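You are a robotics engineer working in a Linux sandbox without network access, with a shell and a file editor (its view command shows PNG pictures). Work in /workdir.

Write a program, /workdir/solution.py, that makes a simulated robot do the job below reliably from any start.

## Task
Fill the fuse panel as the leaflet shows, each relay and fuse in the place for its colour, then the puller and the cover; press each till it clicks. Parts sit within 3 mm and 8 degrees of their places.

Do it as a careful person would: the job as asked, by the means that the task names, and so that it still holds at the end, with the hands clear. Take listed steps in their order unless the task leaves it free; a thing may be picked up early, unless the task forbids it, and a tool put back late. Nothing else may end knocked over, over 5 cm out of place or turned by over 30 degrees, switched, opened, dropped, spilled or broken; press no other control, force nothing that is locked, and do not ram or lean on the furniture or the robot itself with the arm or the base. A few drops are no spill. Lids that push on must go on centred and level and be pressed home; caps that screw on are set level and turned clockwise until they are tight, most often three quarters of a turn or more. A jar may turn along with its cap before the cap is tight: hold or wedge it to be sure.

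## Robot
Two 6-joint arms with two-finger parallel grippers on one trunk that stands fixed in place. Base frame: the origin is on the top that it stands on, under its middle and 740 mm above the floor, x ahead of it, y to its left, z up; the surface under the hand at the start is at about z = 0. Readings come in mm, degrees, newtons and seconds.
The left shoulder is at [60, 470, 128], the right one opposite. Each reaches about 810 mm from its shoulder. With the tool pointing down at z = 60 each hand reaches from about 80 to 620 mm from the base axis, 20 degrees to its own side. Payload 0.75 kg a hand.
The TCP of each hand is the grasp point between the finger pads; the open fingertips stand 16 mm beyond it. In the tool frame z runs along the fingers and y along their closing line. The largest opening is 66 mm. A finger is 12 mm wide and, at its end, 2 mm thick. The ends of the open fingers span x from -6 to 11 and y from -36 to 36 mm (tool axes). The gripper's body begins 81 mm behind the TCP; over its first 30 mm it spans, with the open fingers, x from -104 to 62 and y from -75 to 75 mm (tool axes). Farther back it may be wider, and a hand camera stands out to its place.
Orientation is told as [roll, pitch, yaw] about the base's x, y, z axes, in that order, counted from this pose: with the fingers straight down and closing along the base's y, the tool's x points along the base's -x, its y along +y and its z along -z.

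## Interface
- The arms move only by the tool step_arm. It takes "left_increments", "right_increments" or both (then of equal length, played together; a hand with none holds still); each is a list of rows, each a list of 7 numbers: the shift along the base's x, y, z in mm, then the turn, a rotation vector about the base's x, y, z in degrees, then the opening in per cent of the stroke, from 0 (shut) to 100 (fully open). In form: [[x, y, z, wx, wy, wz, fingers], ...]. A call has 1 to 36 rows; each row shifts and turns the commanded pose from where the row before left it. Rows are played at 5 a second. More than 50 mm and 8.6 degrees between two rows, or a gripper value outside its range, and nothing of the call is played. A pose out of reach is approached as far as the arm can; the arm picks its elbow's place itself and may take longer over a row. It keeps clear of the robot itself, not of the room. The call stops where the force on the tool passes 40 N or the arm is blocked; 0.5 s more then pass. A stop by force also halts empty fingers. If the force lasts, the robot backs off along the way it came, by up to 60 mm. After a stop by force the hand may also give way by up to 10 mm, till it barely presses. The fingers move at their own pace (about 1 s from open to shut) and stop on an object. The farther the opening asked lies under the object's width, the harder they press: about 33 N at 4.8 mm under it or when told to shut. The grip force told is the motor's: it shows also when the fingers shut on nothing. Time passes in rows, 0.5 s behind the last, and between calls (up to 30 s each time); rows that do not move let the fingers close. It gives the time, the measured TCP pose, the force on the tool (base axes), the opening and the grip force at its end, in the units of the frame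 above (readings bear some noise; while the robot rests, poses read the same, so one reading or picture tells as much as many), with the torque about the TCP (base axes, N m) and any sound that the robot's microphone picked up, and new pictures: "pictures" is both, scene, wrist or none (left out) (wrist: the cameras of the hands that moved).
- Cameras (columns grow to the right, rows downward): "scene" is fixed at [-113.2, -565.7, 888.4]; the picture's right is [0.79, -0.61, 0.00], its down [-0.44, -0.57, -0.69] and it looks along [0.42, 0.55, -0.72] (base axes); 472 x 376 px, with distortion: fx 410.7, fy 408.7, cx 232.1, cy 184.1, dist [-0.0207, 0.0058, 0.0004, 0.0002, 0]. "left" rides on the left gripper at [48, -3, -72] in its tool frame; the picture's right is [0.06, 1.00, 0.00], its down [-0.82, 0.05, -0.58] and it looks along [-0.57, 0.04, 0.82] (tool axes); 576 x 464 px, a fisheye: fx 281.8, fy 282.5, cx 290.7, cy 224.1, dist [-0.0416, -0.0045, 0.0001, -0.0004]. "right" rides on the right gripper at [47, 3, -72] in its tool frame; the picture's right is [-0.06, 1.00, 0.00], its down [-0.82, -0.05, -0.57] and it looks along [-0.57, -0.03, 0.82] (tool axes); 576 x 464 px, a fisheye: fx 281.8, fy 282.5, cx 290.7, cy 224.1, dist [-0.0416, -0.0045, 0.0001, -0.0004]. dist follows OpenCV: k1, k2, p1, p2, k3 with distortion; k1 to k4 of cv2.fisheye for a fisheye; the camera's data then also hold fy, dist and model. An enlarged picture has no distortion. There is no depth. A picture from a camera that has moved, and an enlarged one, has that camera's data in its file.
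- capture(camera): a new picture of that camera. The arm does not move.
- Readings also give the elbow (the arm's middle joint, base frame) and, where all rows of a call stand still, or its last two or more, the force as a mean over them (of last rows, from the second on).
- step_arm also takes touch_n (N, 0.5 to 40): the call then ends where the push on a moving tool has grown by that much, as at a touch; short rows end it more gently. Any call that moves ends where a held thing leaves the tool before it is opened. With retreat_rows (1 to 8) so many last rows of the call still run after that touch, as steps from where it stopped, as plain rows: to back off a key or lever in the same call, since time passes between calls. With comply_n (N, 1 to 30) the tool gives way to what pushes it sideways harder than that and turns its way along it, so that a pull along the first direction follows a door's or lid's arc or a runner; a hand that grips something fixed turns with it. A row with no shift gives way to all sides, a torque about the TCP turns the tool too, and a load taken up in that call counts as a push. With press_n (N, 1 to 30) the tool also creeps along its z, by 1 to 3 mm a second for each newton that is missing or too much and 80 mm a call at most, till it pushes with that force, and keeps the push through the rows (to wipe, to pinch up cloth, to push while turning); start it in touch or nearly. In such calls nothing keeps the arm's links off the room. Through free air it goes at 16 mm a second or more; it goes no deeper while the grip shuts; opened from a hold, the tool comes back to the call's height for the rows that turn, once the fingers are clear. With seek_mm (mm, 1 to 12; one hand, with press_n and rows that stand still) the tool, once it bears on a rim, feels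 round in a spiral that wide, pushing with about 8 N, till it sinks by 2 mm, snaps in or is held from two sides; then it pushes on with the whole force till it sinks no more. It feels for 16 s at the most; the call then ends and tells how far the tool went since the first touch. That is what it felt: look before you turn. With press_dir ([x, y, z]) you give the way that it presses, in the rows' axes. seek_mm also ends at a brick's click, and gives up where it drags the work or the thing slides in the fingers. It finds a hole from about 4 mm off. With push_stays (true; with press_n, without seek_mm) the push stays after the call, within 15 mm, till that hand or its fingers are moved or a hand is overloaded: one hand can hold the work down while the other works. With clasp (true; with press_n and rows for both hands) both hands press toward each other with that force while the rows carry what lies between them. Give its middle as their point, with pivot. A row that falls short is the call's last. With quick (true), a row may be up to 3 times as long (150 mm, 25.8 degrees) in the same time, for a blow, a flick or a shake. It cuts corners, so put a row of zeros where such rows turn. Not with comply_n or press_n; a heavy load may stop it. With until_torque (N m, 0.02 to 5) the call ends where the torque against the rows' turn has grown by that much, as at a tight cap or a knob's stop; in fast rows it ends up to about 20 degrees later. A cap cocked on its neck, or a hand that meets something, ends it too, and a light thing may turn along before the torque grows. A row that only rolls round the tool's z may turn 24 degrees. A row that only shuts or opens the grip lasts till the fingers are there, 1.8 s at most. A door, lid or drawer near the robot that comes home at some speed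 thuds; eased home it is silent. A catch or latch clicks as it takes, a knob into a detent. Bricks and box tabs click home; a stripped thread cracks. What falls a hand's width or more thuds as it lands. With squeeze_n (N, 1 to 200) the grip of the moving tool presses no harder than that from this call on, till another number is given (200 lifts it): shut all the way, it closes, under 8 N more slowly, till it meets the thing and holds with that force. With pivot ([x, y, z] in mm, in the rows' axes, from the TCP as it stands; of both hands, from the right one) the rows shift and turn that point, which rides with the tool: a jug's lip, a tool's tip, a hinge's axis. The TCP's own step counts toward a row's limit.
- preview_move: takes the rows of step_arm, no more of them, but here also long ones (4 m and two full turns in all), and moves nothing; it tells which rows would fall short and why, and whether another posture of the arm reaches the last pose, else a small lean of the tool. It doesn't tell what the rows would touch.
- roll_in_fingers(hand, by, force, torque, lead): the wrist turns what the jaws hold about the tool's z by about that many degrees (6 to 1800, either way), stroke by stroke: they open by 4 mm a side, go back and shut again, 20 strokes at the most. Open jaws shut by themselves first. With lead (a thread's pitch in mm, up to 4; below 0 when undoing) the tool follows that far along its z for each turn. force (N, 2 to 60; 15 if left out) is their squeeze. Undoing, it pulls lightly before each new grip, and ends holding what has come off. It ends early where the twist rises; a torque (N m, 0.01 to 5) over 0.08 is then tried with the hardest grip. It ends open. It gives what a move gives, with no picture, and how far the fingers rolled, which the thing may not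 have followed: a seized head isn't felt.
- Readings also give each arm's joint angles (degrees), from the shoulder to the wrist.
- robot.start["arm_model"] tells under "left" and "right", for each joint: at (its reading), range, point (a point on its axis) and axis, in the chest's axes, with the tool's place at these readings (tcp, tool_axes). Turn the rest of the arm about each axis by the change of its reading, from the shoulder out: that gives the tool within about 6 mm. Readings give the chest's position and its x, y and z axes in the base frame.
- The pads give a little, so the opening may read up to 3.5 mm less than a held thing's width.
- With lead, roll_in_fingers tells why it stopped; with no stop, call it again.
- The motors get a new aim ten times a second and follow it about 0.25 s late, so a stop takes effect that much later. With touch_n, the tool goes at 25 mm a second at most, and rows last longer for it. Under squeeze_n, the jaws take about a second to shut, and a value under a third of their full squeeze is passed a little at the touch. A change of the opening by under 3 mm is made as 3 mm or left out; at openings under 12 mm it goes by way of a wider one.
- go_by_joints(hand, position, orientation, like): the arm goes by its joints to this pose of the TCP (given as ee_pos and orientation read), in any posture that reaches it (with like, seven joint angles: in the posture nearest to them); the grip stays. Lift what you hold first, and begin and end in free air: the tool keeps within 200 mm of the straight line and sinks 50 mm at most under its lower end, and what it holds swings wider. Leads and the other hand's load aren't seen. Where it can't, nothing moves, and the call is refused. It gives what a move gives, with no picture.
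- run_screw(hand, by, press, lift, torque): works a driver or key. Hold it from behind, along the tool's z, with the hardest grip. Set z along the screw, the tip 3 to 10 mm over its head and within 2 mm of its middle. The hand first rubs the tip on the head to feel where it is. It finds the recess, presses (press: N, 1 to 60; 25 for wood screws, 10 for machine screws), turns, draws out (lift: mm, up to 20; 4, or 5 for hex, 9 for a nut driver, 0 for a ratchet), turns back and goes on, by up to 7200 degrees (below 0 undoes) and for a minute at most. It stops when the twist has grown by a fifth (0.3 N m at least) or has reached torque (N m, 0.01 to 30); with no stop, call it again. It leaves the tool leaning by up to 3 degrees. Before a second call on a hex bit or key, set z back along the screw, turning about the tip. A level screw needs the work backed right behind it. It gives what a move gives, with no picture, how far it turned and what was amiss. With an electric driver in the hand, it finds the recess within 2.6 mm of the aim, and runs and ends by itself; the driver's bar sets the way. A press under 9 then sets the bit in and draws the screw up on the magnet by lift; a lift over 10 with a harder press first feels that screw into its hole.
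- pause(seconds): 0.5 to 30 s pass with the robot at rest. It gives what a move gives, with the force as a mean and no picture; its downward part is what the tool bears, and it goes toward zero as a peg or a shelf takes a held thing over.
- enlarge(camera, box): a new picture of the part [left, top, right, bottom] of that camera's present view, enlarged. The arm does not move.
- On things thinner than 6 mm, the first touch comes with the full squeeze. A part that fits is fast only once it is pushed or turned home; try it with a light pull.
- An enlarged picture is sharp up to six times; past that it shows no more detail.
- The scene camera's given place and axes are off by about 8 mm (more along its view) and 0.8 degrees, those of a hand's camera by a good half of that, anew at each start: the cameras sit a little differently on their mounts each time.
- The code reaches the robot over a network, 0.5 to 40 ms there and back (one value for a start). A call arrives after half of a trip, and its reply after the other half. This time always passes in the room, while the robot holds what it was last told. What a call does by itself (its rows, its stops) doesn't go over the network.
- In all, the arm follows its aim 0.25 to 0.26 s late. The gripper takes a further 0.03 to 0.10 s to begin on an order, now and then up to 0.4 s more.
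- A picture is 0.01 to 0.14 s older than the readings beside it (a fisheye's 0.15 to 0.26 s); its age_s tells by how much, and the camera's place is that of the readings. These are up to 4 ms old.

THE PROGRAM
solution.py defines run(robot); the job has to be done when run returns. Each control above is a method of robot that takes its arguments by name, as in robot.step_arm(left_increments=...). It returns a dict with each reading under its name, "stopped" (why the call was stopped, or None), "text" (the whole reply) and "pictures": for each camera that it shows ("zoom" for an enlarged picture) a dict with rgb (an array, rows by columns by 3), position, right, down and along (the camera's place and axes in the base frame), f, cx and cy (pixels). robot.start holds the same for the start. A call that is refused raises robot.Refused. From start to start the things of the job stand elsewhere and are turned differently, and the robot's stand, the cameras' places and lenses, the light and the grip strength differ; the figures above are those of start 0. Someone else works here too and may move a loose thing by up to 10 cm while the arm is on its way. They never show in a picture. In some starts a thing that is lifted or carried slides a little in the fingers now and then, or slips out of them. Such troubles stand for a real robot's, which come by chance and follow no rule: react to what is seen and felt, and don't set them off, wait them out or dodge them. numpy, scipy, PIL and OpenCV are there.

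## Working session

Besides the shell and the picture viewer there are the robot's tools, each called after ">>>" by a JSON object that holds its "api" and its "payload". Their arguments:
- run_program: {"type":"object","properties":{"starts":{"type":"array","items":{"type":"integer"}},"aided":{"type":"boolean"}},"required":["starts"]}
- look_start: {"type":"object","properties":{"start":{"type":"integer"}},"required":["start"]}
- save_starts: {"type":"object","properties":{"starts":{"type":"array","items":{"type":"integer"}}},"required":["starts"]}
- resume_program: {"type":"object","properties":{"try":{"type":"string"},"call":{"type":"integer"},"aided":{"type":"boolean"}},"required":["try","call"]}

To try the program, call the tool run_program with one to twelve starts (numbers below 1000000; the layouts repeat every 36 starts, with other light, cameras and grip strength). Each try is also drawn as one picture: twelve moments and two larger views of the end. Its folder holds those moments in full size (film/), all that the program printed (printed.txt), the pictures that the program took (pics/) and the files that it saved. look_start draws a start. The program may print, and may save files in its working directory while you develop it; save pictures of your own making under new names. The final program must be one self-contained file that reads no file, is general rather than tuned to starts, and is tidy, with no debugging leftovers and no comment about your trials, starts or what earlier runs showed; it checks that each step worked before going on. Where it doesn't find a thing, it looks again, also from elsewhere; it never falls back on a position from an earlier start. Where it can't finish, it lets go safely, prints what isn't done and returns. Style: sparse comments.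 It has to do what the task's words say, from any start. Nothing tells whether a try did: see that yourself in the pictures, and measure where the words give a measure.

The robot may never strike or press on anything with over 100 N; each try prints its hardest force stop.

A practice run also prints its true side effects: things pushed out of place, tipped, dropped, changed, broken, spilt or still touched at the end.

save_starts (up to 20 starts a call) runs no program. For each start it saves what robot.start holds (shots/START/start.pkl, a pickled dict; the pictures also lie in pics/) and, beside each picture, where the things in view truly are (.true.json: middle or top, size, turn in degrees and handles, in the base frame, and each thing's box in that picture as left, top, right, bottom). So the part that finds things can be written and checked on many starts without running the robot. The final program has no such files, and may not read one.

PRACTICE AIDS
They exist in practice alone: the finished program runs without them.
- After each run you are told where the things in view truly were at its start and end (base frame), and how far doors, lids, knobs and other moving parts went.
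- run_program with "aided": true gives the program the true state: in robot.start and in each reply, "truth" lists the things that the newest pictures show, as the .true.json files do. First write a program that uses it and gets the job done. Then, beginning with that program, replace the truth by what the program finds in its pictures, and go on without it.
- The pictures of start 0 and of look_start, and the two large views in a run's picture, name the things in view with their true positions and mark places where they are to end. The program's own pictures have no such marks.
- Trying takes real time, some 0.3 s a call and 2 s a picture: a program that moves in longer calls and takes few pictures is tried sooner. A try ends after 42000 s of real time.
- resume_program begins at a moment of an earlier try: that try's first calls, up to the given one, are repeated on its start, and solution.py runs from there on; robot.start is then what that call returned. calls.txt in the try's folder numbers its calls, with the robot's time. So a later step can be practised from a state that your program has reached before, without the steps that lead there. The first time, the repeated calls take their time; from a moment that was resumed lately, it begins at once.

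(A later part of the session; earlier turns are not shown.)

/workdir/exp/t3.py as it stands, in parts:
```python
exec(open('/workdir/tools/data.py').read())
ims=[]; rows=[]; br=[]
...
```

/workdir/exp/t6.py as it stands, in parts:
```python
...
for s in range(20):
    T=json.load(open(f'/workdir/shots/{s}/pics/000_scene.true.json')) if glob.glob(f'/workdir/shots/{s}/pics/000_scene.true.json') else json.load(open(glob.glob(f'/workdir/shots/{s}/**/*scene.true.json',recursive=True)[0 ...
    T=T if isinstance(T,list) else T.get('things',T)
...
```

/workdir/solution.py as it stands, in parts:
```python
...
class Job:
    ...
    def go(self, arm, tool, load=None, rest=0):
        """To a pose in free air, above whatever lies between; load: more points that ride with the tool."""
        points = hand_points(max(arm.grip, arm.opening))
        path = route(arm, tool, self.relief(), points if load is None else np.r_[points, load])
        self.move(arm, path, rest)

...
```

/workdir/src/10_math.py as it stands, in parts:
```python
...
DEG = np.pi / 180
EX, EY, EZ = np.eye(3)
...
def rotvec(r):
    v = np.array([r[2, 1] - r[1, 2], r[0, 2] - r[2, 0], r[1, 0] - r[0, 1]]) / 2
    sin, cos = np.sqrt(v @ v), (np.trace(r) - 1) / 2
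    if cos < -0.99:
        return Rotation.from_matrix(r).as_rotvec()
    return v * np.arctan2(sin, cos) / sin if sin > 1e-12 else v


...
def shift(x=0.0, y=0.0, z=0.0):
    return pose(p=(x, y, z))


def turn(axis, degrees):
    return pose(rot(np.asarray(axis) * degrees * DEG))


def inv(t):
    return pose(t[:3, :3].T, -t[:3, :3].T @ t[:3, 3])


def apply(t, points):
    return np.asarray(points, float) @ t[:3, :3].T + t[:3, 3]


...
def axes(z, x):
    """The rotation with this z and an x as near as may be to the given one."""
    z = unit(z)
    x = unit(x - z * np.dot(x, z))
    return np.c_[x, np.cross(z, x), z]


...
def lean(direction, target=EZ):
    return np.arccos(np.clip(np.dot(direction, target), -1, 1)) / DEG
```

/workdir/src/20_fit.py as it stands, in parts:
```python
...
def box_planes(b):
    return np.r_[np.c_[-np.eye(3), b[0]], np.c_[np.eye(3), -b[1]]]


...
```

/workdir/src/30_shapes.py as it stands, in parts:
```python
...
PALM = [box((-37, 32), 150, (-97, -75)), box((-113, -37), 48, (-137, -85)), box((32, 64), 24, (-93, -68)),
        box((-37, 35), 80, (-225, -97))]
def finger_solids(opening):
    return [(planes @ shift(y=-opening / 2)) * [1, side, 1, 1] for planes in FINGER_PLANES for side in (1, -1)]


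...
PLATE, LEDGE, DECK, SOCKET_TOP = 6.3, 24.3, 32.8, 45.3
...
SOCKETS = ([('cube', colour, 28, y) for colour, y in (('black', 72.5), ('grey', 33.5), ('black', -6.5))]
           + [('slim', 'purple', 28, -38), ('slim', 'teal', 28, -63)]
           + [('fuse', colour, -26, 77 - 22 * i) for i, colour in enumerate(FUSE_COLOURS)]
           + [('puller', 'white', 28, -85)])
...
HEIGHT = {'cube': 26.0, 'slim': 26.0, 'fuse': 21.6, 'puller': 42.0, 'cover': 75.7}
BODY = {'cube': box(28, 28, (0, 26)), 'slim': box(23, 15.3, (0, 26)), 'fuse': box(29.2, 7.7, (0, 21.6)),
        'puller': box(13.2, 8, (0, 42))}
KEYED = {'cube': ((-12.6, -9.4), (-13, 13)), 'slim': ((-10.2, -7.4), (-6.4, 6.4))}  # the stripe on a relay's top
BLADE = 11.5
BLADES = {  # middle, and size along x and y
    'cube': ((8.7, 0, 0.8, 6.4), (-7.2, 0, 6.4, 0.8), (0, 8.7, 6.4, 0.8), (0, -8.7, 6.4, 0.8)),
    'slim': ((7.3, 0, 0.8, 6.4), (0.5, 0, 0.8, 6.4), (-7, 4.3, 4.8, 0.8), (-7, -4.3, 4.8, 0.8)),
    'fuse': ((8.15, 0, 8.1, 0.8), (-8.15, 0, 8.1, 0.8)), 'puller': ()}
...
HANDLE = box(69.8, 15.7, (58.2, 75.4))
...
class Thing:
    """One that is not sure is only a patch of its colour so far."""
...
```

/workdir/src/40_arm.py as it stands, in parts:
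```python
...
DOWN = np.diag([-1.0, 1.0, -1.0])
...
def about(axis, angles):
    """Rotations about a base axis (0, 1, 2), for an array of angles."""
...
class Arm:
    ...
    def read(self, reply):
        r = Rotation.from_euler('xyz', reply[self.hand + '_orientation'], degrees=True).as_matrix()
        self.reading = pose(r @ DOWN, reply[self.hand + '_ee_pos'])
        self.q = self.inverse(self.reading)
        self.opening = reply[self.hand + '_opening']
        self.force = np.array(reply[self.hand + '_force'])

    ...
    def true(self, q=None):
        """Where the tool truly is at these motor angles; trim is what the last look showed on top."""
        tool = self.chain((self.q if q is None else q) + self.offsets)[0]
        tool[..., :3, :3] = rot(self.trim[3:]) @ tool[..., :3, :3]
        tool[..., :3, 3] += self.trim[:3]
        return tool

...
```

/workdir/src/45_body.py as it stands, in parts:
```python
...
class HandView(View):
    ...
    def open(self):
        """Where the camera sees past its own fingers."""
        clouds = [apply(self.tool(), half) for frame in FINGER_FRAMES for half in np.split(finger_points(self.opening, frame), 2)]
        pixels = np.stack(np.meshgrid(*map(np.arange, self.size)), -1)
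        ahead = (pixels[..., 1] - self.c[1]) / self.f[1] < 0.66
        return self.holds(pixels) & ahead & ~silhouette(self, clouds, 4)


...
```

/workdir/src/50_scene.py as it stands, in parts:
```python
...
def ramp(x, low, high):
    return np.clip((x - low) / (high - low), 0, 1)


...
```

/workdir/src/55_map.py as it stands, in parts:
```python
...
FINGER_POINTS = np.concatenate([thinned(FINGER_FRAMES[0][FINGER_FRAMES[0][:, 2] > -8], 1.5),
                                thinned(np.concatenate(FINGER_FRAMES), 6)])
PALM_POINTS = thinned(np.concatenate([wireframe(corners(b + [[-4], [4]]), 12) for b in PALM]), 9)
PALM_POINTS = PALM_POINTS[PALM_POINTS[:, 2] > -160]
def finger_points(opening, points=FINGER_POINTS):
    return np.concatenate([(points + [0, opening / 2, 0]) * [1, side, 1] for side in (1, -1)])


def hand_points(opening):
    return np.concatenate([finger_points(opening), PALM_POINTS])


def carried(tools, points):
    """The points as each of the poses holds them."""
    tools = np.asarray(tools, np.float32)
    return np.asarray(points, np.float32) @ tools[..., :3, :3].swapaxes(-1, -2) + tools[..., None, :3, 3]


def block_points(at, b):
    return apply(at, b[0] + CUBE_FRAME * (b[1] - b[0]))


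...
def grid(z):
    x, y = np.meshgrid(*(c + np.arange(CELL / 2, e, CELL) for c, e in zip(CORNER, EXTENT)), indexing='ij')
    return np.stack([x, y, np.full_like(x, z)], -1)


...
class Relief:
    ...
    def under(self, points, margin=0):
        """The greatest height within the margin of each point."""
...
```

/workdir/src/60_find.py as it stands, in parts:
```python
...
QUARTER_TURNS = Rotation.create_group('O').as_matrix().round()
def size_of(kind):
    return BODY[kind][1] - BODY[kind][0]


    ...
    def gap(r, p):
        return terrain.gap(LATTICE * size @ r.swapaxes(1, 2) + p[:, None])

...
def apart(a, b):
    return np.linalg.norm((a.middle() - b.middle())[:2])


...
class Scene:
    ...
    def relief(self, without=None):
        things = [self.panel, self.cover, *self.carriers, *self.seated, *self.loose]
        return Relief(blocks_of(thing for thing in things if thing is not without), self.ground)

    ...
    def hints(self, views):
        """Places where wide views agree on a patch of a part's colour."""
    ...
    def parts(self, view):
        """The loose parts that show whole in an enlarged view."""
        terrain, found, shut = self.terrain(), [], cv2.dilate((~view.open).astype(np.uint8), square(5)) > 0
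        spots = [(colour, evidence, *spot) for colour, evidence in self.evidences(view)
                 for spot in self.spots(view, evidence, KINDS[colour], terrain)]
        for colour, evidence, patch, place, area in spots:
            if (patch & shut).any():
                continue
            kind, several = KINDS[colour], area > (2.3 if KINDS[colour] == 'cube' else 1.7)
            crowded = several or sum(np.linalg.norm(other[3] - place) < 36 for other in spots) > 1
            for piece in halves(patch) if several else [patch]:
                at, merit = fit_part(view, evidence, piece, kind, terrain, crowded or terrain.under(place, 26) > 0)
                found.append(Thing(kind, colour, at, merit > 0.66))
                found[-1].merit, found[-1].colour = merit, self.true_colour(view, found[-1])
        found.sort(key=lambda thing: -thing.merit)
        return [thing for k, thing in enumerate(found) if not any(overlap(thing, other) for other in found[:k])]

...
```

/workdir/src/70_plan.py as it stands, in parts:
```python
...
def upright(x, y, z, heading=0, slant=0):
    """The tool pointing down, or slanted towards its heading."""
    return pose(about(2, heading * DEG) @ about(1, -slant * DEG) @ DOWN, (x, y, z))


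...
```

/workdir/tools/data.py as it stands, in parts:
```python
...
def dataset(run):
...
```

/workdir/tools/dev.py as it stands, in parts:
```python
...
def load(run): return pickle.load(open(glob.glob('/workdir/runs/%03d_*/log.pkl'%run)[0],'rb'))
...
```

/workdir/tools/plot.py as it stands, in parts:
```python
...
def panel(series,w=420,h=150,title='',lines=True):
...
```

View /workdir/v/a.png

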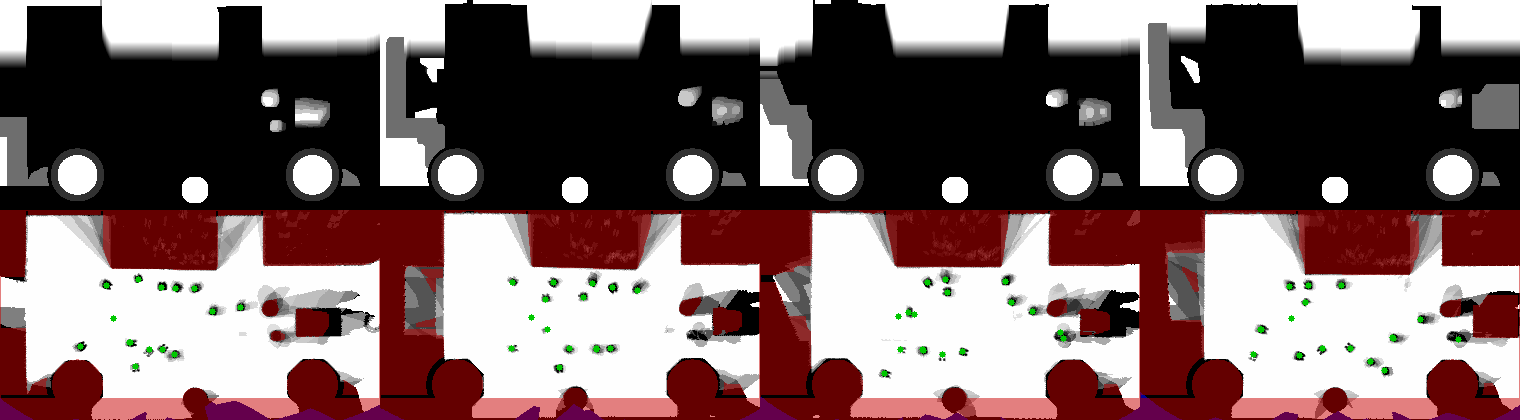

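```bash
cd /workdir
sed -i 's/merit > 0.66))/merit > 0.74))/' src/60_find.py
cat > src/75_grasp.py <<'E'


# ---------------------------------------------------------------- grasps

TIP = np.array([3.1, 0, 16])  # between the fingertips, in the tool's axes
CONTACT = TIP - [0, 0, 5]
PAD = np.array([TIP + [x, 0, -z] for x in (-4, 0, 4) for z in np.arange(0.5, 10)])
TIP_POINTS = FINGER_POINTS[FINGER_POINTS[:, 2] > -32]
DEPTH = {'cube': 11, 'slim': 10, 'fuse': 12, 'puller': 12, 'cover': 14}  # of a grip from the top
SYMMETRIES = {kind: (0,) if kind in KEYED else (0, 180) for kind in HEIGHT}
HOVER = 50


def poses(r, p):
    out = np.zeros(np.broadcast_shapes(r.shape[:-2], p.shape[:-1]) + (4, 4))
    out[..., :3, :3], out[..., :3, 3], out[..., 3, 3] = r, p, 1
    return out


def gripped_box(kind, axis):
    return HANDLE if kind == 'cover' else BODY[kind] - [[0, 0, BLADE * (axis == 2)], [0, 0, 0]]


class Hold:
    """A thing between an arm's fingers; at is its pose in the tool's frame."""

    def __init__(self, arm, thing, at):
        self.arm, self.thing, self.kind, self.at = arm, thing, thing.kind, at

    def axis(self):
        return np.abs(self.at[1, :3]).argmax()

    def width(self):
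        return np.ptp(gripped_box(self.kind, self.axis())[:, self.axis()])

    def points(self):
        return np.concatenate([block_points(self.at, b) for b in self.thing.shape.boxes])

    def pose(self):
        return self.arm.true() @ self.at

    def release(self):
        """The opening that just lets go."""
        return max(self.width() + 4, 13)


def grips(thing):
    """Tool poses in the thing's frame that come from above: closing axis, square pose, skewed pose, cost."""
    kind, top = thing.kind, HEIGHT[thing.kind]
    middles = [(axis, [0, 0, z], cost) for axis in ((1,) if kind == 'cover' else (0, 1))
               for z, cost in ((top - DEPTH[kind] + 5, 0.3), (top / 2, 0.2), (6.5, 0))[:1 if kind == 'cover' else 3]]
    if BLADES.get(kind):
        middles += [(2, [x, 0, (top - BLADE) / 2], 3) for x in ((-8.15, 8.15) if kind == 'fuse' else (0,))]
    skews = [(0, 0)] + [(yaw, roll) for yaw in (0, -15, 15) for roll in (0, -10, 10, -20, 20) if (yaw or roll) and kind in BODY]
    for (axis, middle, cost), angle, flip in itertools.product(middles, range(0, 360, 10), (1, -1)):
        y = flip * np.eye(3)[axis]
        z = about(axis, angle * DEG) @ np.eye(3)[axis - 1]
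        square_on = np.c_[np.cross(y, z), y, z]
        for yaw, roll in skews if thing.at[2, :3] @ z < -0.45 else ():
            r = square_on @ about(2, yaw * DEG) @ about(0, roll * DEG)
            tilt = lean(thing.at[:3, :3] @ r[:, 2], -EZ)
            if tilt < 52:
                yield (axis, *(pose(m, middle - m @ CONTACT) for m in (square_on, r)),
                       cost + 0.03 * tilt + 0.08 * abs(yaw) + 0.1 * abs(roll))


def contact_share(kind, axis, grip):
    """How much of the worse pad meets its face."""
    b, shares = gripped_box(kind, axis), []
    pad, way = carried(grip, PAD), grip[:, None, :3, 1]
    for face in b[:, axis]:
        met = pad + way * ((face - pad[..., axis]) / way[..., axis])[..., None]
        shares.append(((met > b[0] - 0.01) & (met < b[1] + 0.01)).all(-1).mean(-1))
    return np.minimum(*shares)


def free_grasps(thing, relief):
    """For each grip, the best depth and opening among the things around: square pose, skewed pose, opening, cost."""
    axis, square_on, skewed, cost = map(np.array, zip(*grips(thing)))
    way = np.abs(skewed[:, :3, 1])
    along = way[np.arange(len(way)), axis]
    width = np.array([np.ptp(gripped_box(thing.kind, k)[:, k]) for k in range(3)])[axis] / along + 14 * np.sqrt(1 - along.clip(0, 1) ** 2)
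    best = [np.zeros(len(axis)), width, np.full(len(axis), np.inf)]
    for margin, penalty in ((5, 0), (3, 0.5), (2, 1.5), (1, 3)):
        tools, back = thing.at @ skewed, np.zeros(len(axis))
        apart_by = tools[:, None, :3, 1] * (width / 2 + margin)[:, None, None]
        points = np.concatenate([carried(tools, TIP_POINTS * [1, s, 1]) + s * apart_by for s in (1, -1)], 1)
        for _ in range(3):
            short = 0.7 - relief.gap(points - back[:, None, None] * tools[:, None, :3, 2], min(margin, 4))
            back += np.clip(short, 0, 20) / -tools[:, 2, 2]
        grip, share = skewed @ poses(np.eye(3), -back[:, None] * EZ), np.zeros(len(axis))
        for k in set(axis):
            share[axis == k] = contact_share(thing.kind, k, grip[axis == k])
        total = np.where((short < 0.2) & (share > 0.15), cost + penalty + 5 * ramp(share, 0.6, 0.15), np.inf)
        best = np.where(total < best[2], [back, width + 2 * margin, total], best)
    back = poses(np.eye(3), -best[0][:, None] * EZ)
    return square_on @ back, skewed @ back, best[1], best[2]


def tightness(room):
    return np.where(room > 1, 3 * ramp(room, 9, 1), np.inf)


def seating(hold, seat, relief):
    """How an arm can put what it holds into its seat: cost, and the hold the right way round."""
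    options = []
    for angle in SYMMETRIES[hold.kind]:
        at = hold.at @ turn(EZ, angle)
        tool = seat @ inv(at)
        room = min(hold.arm.room(tool), hold.arm.room(shift(z=40) @ tool) + 2)
        clear = min(relief.gap(apply(tool, finger_points(hold.release()))), relief.gap(apply(tool, PALM_POINTS), 6) - 5)
        tilt = lean(tool[:3, 2], -EZ)
        fits = tilt < 32 and clear > -1 and hold.axis() < 2 and inv(at)[2, 3] - TIP[2] < HEIGHT[hold.kind] - 4
        options.append((tightness(room) + 0.05 * tilt + 0.003 * lean(tool[:3, 0], -EX) if fits else np.inf, at))
    return min(options, key=lambda option: option[0])


def hands_gap(relative, openings):
    """The room between two hands, the second standing at this pose in the frame of the first."""
    gaps = []
    for at, mine, theirs in ((relative, *openings), (inv(relative), *openings[::-1])):
        points = apply(at, hand_points(theirs))
        gaps += [(points @ planes[:, :3].T + planes[:, 3]).max(1).min()
                 for planes in finger_solids(mine) + [box_planes(b + [[-3], [3]]) for b in PALM]]
    return min(gaps)


MEETINGS = np.array(list(itertools.product((170, 210, 260, 320), (-40, 0, 40), (120, 170), (-20, 0, 20), (-30, -15, 0, 15, 30),
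                                           range(-180, 180, 15))), float)  # x, y, z, yaw, roll, pitch


def meeting(hold, taker, seat, relief):
    """Where the other hand can take a part over by its top: cost, the part's pose, and that hand's hold."""
    giver, give, best = hold.arm, inv(hold.at), (np.inf, None, None)
    for x in (EX, -EX) if hold.axis() == 0 else (EY, -EY) if hold.axis() == 1 else ():
        r = axes(-EZ, x)
        take = pose(r, [0, 0, HEIGHT[hold.kind] - DEPTH[hold.kind]] - r @ TIP)
        taken = Hold(taker, hold.thing, inv(take))
        after = seating(taken, seat, relief)[0]
        if after == np.inf or min(hands_gap(hold.at @ take @ shift(z=-back), (hold.width(), taken.width() + 10)) for back in (0, 15, 30)) < 1:
            continue
        left, right = (give[:3, 2], take[:3, 2])[::1 if giver.hand == 'left' else -1]
        frame = axes(right - left, left + right + 1e-3 * give[:3, 1])
        yaw, roll, pitch = MEETINGS[:, 3:].T * DEG
        places = poses(about(2, yaw) @ about(0, roll) @ about(1, pitch) @ axes(EY, -EZ) @ frame.T, MEETINGS[:, :3])
        room = np.min([arm.room(places @ grip @ shift(z=-back)) + back / 25
                       for arm, grip in ((giver, give), (taker, take)) for back in (0, 70)], 0)
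        cost = after + tightness(room - 1) + np.abs(MEETINGS - [190, 0, 120, 0, 0, 0]) @ [0.006, 0.003, 0.004, 0.005, 0.005, 0.006]
        for k in np.argsort(cost)[:20]:
            points = np.concatenate([apply(places[k] @ grip, hand_points(50)) for grip in (give, take)])
            if cost[k] < best[0] and relief.gap(points, 12) > 25:
                best = cost[k], places[k], taken
    return best


def setting_down(hold, nexts, relief):
    """A free place to lay a part for one of these arms to take it from its side: cost and the tool's pose."""
    size = size_of(hold.kind)
    cells = grid(0)[::4, ::4].reshape(-1, 3)
    cells = cells[(cells[:, 0] > 110) & (cells[:, 0] < 480) & (np.abs(cells[:, 1]) < 340)]
    room = np.max([np.min([arm.room(poses(DOWN, cells + [0, 0, z])) for z in (15, 70)], 0) for arm in nexts], 0)
    price = tightness(room - 4) + np.linalg.norm(cells - [190, 0, 0], axis=1) / 200
    price += sum(cost * (relief.under(cells, margin) > 0) for margin, cost in ((26, 1e3), (34, 2), (42, 1), (52, 0.4)))
    cells, price = cells[np.argsort(price)[:40]], np.sort(price)[:40]
    lying = [r for r in QUARTER_TURNS if r[2, 2] == 0 and np.abs(r[2]) @ size < size.min() + 3 and r[0, 2] > 0]
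    r = (about(2, np.arange(0, 360, 15) * DEG)[:, None] @ lying).reshape(-1, 3, 3)
    tools = poses(r, np.abs(r[:, 2]) @ size[:, None] / 2 * EZ) @ shift(*-BODY[hold.kind].mean(0)) @ inv(hold.at)
    drop = np.maximum(0.7 - carried(tools, hand_points(hold.width() + 8))[..., 2].min(1), 0)
    tilt = lean(tools[:, :3, 2], -EZ)
    tools = poses(np.eye(3), cells[:, None] + drop[:, None] * EZ) @ tools
    room = np.minimum(hold.arm.room(tools), hold.arm.room(shift(z=HOVER) @ tools))
    cost = price[:, None] + tightness(room) + np.where((tilt < 60) & (drop < 14), 0.02 * tilt + 0.2 * drop, np.inf)
    for k in np.argsort(cost, None)[:30]:
        tool = tools.reshape(-1, 4, 4)[k]
        if cost.flat[k] < 100 and relief.gap(apply(tool, PALM_POINTS), 8) > 6:
            return cost.flat[k], tool
    return np.inf, None


def next_step(hold, other, seat, relief):
    """The best thing to do with what a hand holds: cost, name of the step, its plan. Without a seat, it is put aside."""
    arms, steps = (hold.arm, other), []
    if seat is not None:
        cost, at = seating(hold, seat, relief)
        steps.append((cost, 'seat', at))
    if seat is not None and hold.kind in BODY and steps[0][0] > 1:
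        cost, *plan = meeting(hold, other, seat, relief)
        steps.append((cost + 1, 'hand over', plan))
    if hold.kind in BODY and min([step[0] for step in steps], default=np.inf) > 5.5:
        givers = [arm for arm, inserter in zip(arms, arms[::-1])
                  if seat is None or inserter.room(upright(*seat[:3, 3] + [0, 0, 60])) > 2]
        cost, tool = setting_down(hold, givers or arms, relief)
        steps.append((cost + 5.5 * (seat is not None), 'set down', tool))
    return min(steps, key=lambda step: step[0])


def best_grasp(thing, arms, seat, relief, shunned=()):
    """The best way to take a thing for what is to come: the hold, the tool's pose in the thing's frame, the opening."""
    square_on, skewed, openings, cost = free_grasps(thing, relief)
    tools, best, known = thing.at @ skewed, (np.inf, None), {}
    rooms = [np.min([arm.room(t) for t in (tools, tools @ shift(z=-HOVER), shift(z=35) @ tools)], 0) for arm in arms]
    costs = cost + tightness(np.array(rooms))
    for tried in shunned:
        costs += 2.5 * (np.einsum('nij,ij->n', tools[:, :3, :3], tried[:3, :3]) > 2.9)
    for n, k in zip(*np.unravel_index(np.argsort(costs, None), costs.shape)):
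        if costs[n, k] >= best[0] or len(known) > 60:
            break
        way = tools[k] @ np.array([shift(z=-back) for back in (0, 10, 25, HOVER)])
        if relief.gap(carried(way, finger_points(openings[k])), 1).min() < -0.5 or relief.gap(carried(way, PALM_POINTS), 6).min() < 4:
            continue
        hold, key = Hold(arms[n], thing, inv(square_on[k])), (n, *np.rint(square_on[k, :3] * [9, 9, 9, 0.3]).ravel())
        if key not in known:
            known[key] = next_step(hold, arms[1 - n], seat, relief)[0]
        if costs[n, k] + known[key] < best[0]:
            best = costs[n, k] + known[key], (hold, skewed[k], openings[k])
    return best
E
cat > exp/t9.py <<'E'
exec(open('/workdir/tools/data.py').read())
import json
def layout(s):
    T=json.load(open(glob.glob(f'/workdir/shots/{s}/**/*scene.true.json',recursive=True)[0])); return T if isinstance(T,list) else T.get('things',T)
J,data=dataset(sys.argv[1]); arms=J.arms
for a in arms: a.trim=np.zeros(6)
L=[]
for e in data:
    for f in J.parts(e['zoom']):
        old=[o for o in L if apart(o,f)<15]
        if not old: L.append(f)
        elif old[0].merit<f.merit: L[L.index(old[0])]=f
J.loose=L; off=np.r_[J.panel.at[0,3]-315,0,0]
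for (kind,colour,x,y),(_,t) in zip(SOCKETS,J.truth):
    th=min(J.loose,key=lambda o:np.linalg.norm(o.middle()-t['centre'])); seat=J.panel.at@shift(x,y,SOCKET_TOP); rel=J.relief(th); t0=time.time()
    c,p=best_grasp(th,arms,seat,rel)
    if p is None: print(colour,th.middle(),'NONE')
    else:
        h,G,o=p; T=th.at@G; n=next_step(h,arms[h.arm is arms[0]],seat,rel)
        print('%-6s'%colour,th.middle().round(),'y%4.0f'%seat[1,3],'%.1f'%c,h.arm.hand,'axis',h.axis(),'open+%.0f'%(o-h.width()),'tilt %.0f skew %.0f tipz %.1f'%(lean(T[:3,2],-EZ),np.linalg.norm(rotvec((h.at@G)[:3,:3]))/DEG,apply(T,TIP)[2]),n[1],'%.1f'%n[0],(n[2][0] if n[1]=='hand over' else n[2])[:3,3].round(),'%.1fs'%(time.time()-t0))
    J.loose.remove(th); J.seated.append(Thing(kind,colour,seat))
E
python3 exp/t9.py 019_start11;python3 exp/t9.py 019_start0
```

```text
black  [ 390. -229.   14.] y 109 1.2 right axis 0 open+10 tilt 0 skew 0 tipz 9.0 hand over 1.2 [210.   0. 120.] 1.6s
grey   [483.  36.  14.] y  70 7.4 right axis 0 open+10 tilt 30 skew 0 tipz 9.7 set down 6.5 [115. -19.  22.] 0.9s
black  [ 351. -309.   14.] y  30 1.5 right axis 0 open+10 tilt 10 skew 0 tipz 9.1 hand over 1.2 [210.   0. 120.] 0.9s
purple [ 473. -206.    8.] y  -1 1.2 right axis 0 open+10 tilt 0 skew 0 tipz 2.7 hand over 1.2 [170.   0. 120.] 1.6s
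teal   [199. 123.   8.] y -26 1.2 left axis 0 open+10 tilt 0 skew 0 tipz 2.7 hand over 1.2 [170.   0. 120.] 1.6s
orange [201. 218.   4.] y 114 3.6 right axis 0 open+10 tilt 40 skew 0 tipz 3.9 hand over 1.1 [210.   0. 120.] 0.8s
yellow [108. 278.   4.] y  92 6.4 left axis 0 open+10 tilt 10 skew 0 tipz 1.6 set down 6.1 [121. -25.  17.] 0.6s
blue   [350. 180.  12.] y  70 7.4 left axis 0 open+10 tilt 21 skew 0 tipz 11.5 set down 6.1 [123. -16.  18.] 0.6s
green  [471. 113.   4.] y  48 6.4 left axis 0 open+10 tilt 10 skew 0 tipz 1.6 set down 6.1 [121. -25.  17.] 0.5s
red    [433.  30.   4.] y  26 1.5 left axis 0 open+10 tilt 10 skew 0 tipz 1.6 hand over 1.2 [210.   0. 120.] 0.6s
yellow [195. -30.   4.] y   4 1.2 left axis 0 open+10 tilt 0 skew 0 tipz 0.7 hand over 1.2 [170.   0. 120.] 1.5s
orange [180.  50.   4.] y -18 1.2 right axis 0 open+10 tilt 0 skew 0 tipz 0.7 hand over 1.2 [210.   0. 120.] 1.6s
green  [340. 158.  10.] y -40 1.8 left axis 0 open+10 tilt 19 skew 0 tipz 6.9 hand over 1.2 [210.   0. 120.] 0.7s
black  [351. -72.  14.] y 208 1.2 right axis 0 open+10 tilt 0 skew 0 tipz 9.0 hand over 1.2 [210.   0. 120.] 1.8s
grey   [182.  78.  14.] y 169 1.2 right axis 0 open+10 tilt 0 skew 0 tipz 9.0 hand over 1.2 [170.   0. 120.] 1.4s
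black  [ 367. -182.   14.] y 129 1.8 right axis 0 open+10 tilt 20 skew 0 tipz 9.3 hand over 1.2 [210.   0. 120.] 1.7s
purple [443.  -1.   8.] y  97 1.8 right axis 0 open+10 tilt 20 skew 0 tipz 3.0 hand over 1.2 [210.   0. 120.] 1.1s
teal   [446.  74.   8.] y  72 2.1 right axis 0 open+10 tilt 30 skew 0 tipz 3.3 hand over 1.2 [210.   0. 120.] 0.9s
orange [196. 179.   4.] y 212 5.6 left axis 0 open+10 tilt 0 skew 0 tipz 0.7 set down 5.6 [195.  15.  17.] 0.6s
yellow [202. 129.   4.] y 190 5.6 left axis 0 open+10 tilt 0 skew 0 tipz 0.7 set down 5.6 [195.  15.  17.] 0.6s
blue   [451. 130.   4.] y 168 5.6 left axis 0 open+10 tilt 0 skew 0 tipz 0.7 set down 5.6 [195.  15.  17.] 0.5s
green  [213. 454.   4.] y 146 5.6 left axis 0 open+10 tilt 0 skew 0 tipz 0.7 set down 5.6 [198.  20.  17.] 0.4s
red    [230. 254.   4.] y 124 8.6 left axis 2 open+10 tilt 0 skew 0 tipz 0.7 set down 5.6 [207.  13.  17.] 0.4s
yellow [481. 225.   4.] y 102 5.6 left axis 0 open+10 tilt 0 skew 0 tipz 0.7 set down 5.6 [195.  15.  17.] 0.4s
orange [135. 237.   4.] y  80 5.6 left axis 0 open+10 tilt 0 skew 0 tipz 0.7 set down 5.6 [195.  15.  17.] 0.6s
green  [458. 352.   4.] y  58 5.6 left axis 0 open+10 tilt 0 skew 0 tipz 0.7 set down 5.6 [195.  15.  17.] 0.6s
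```

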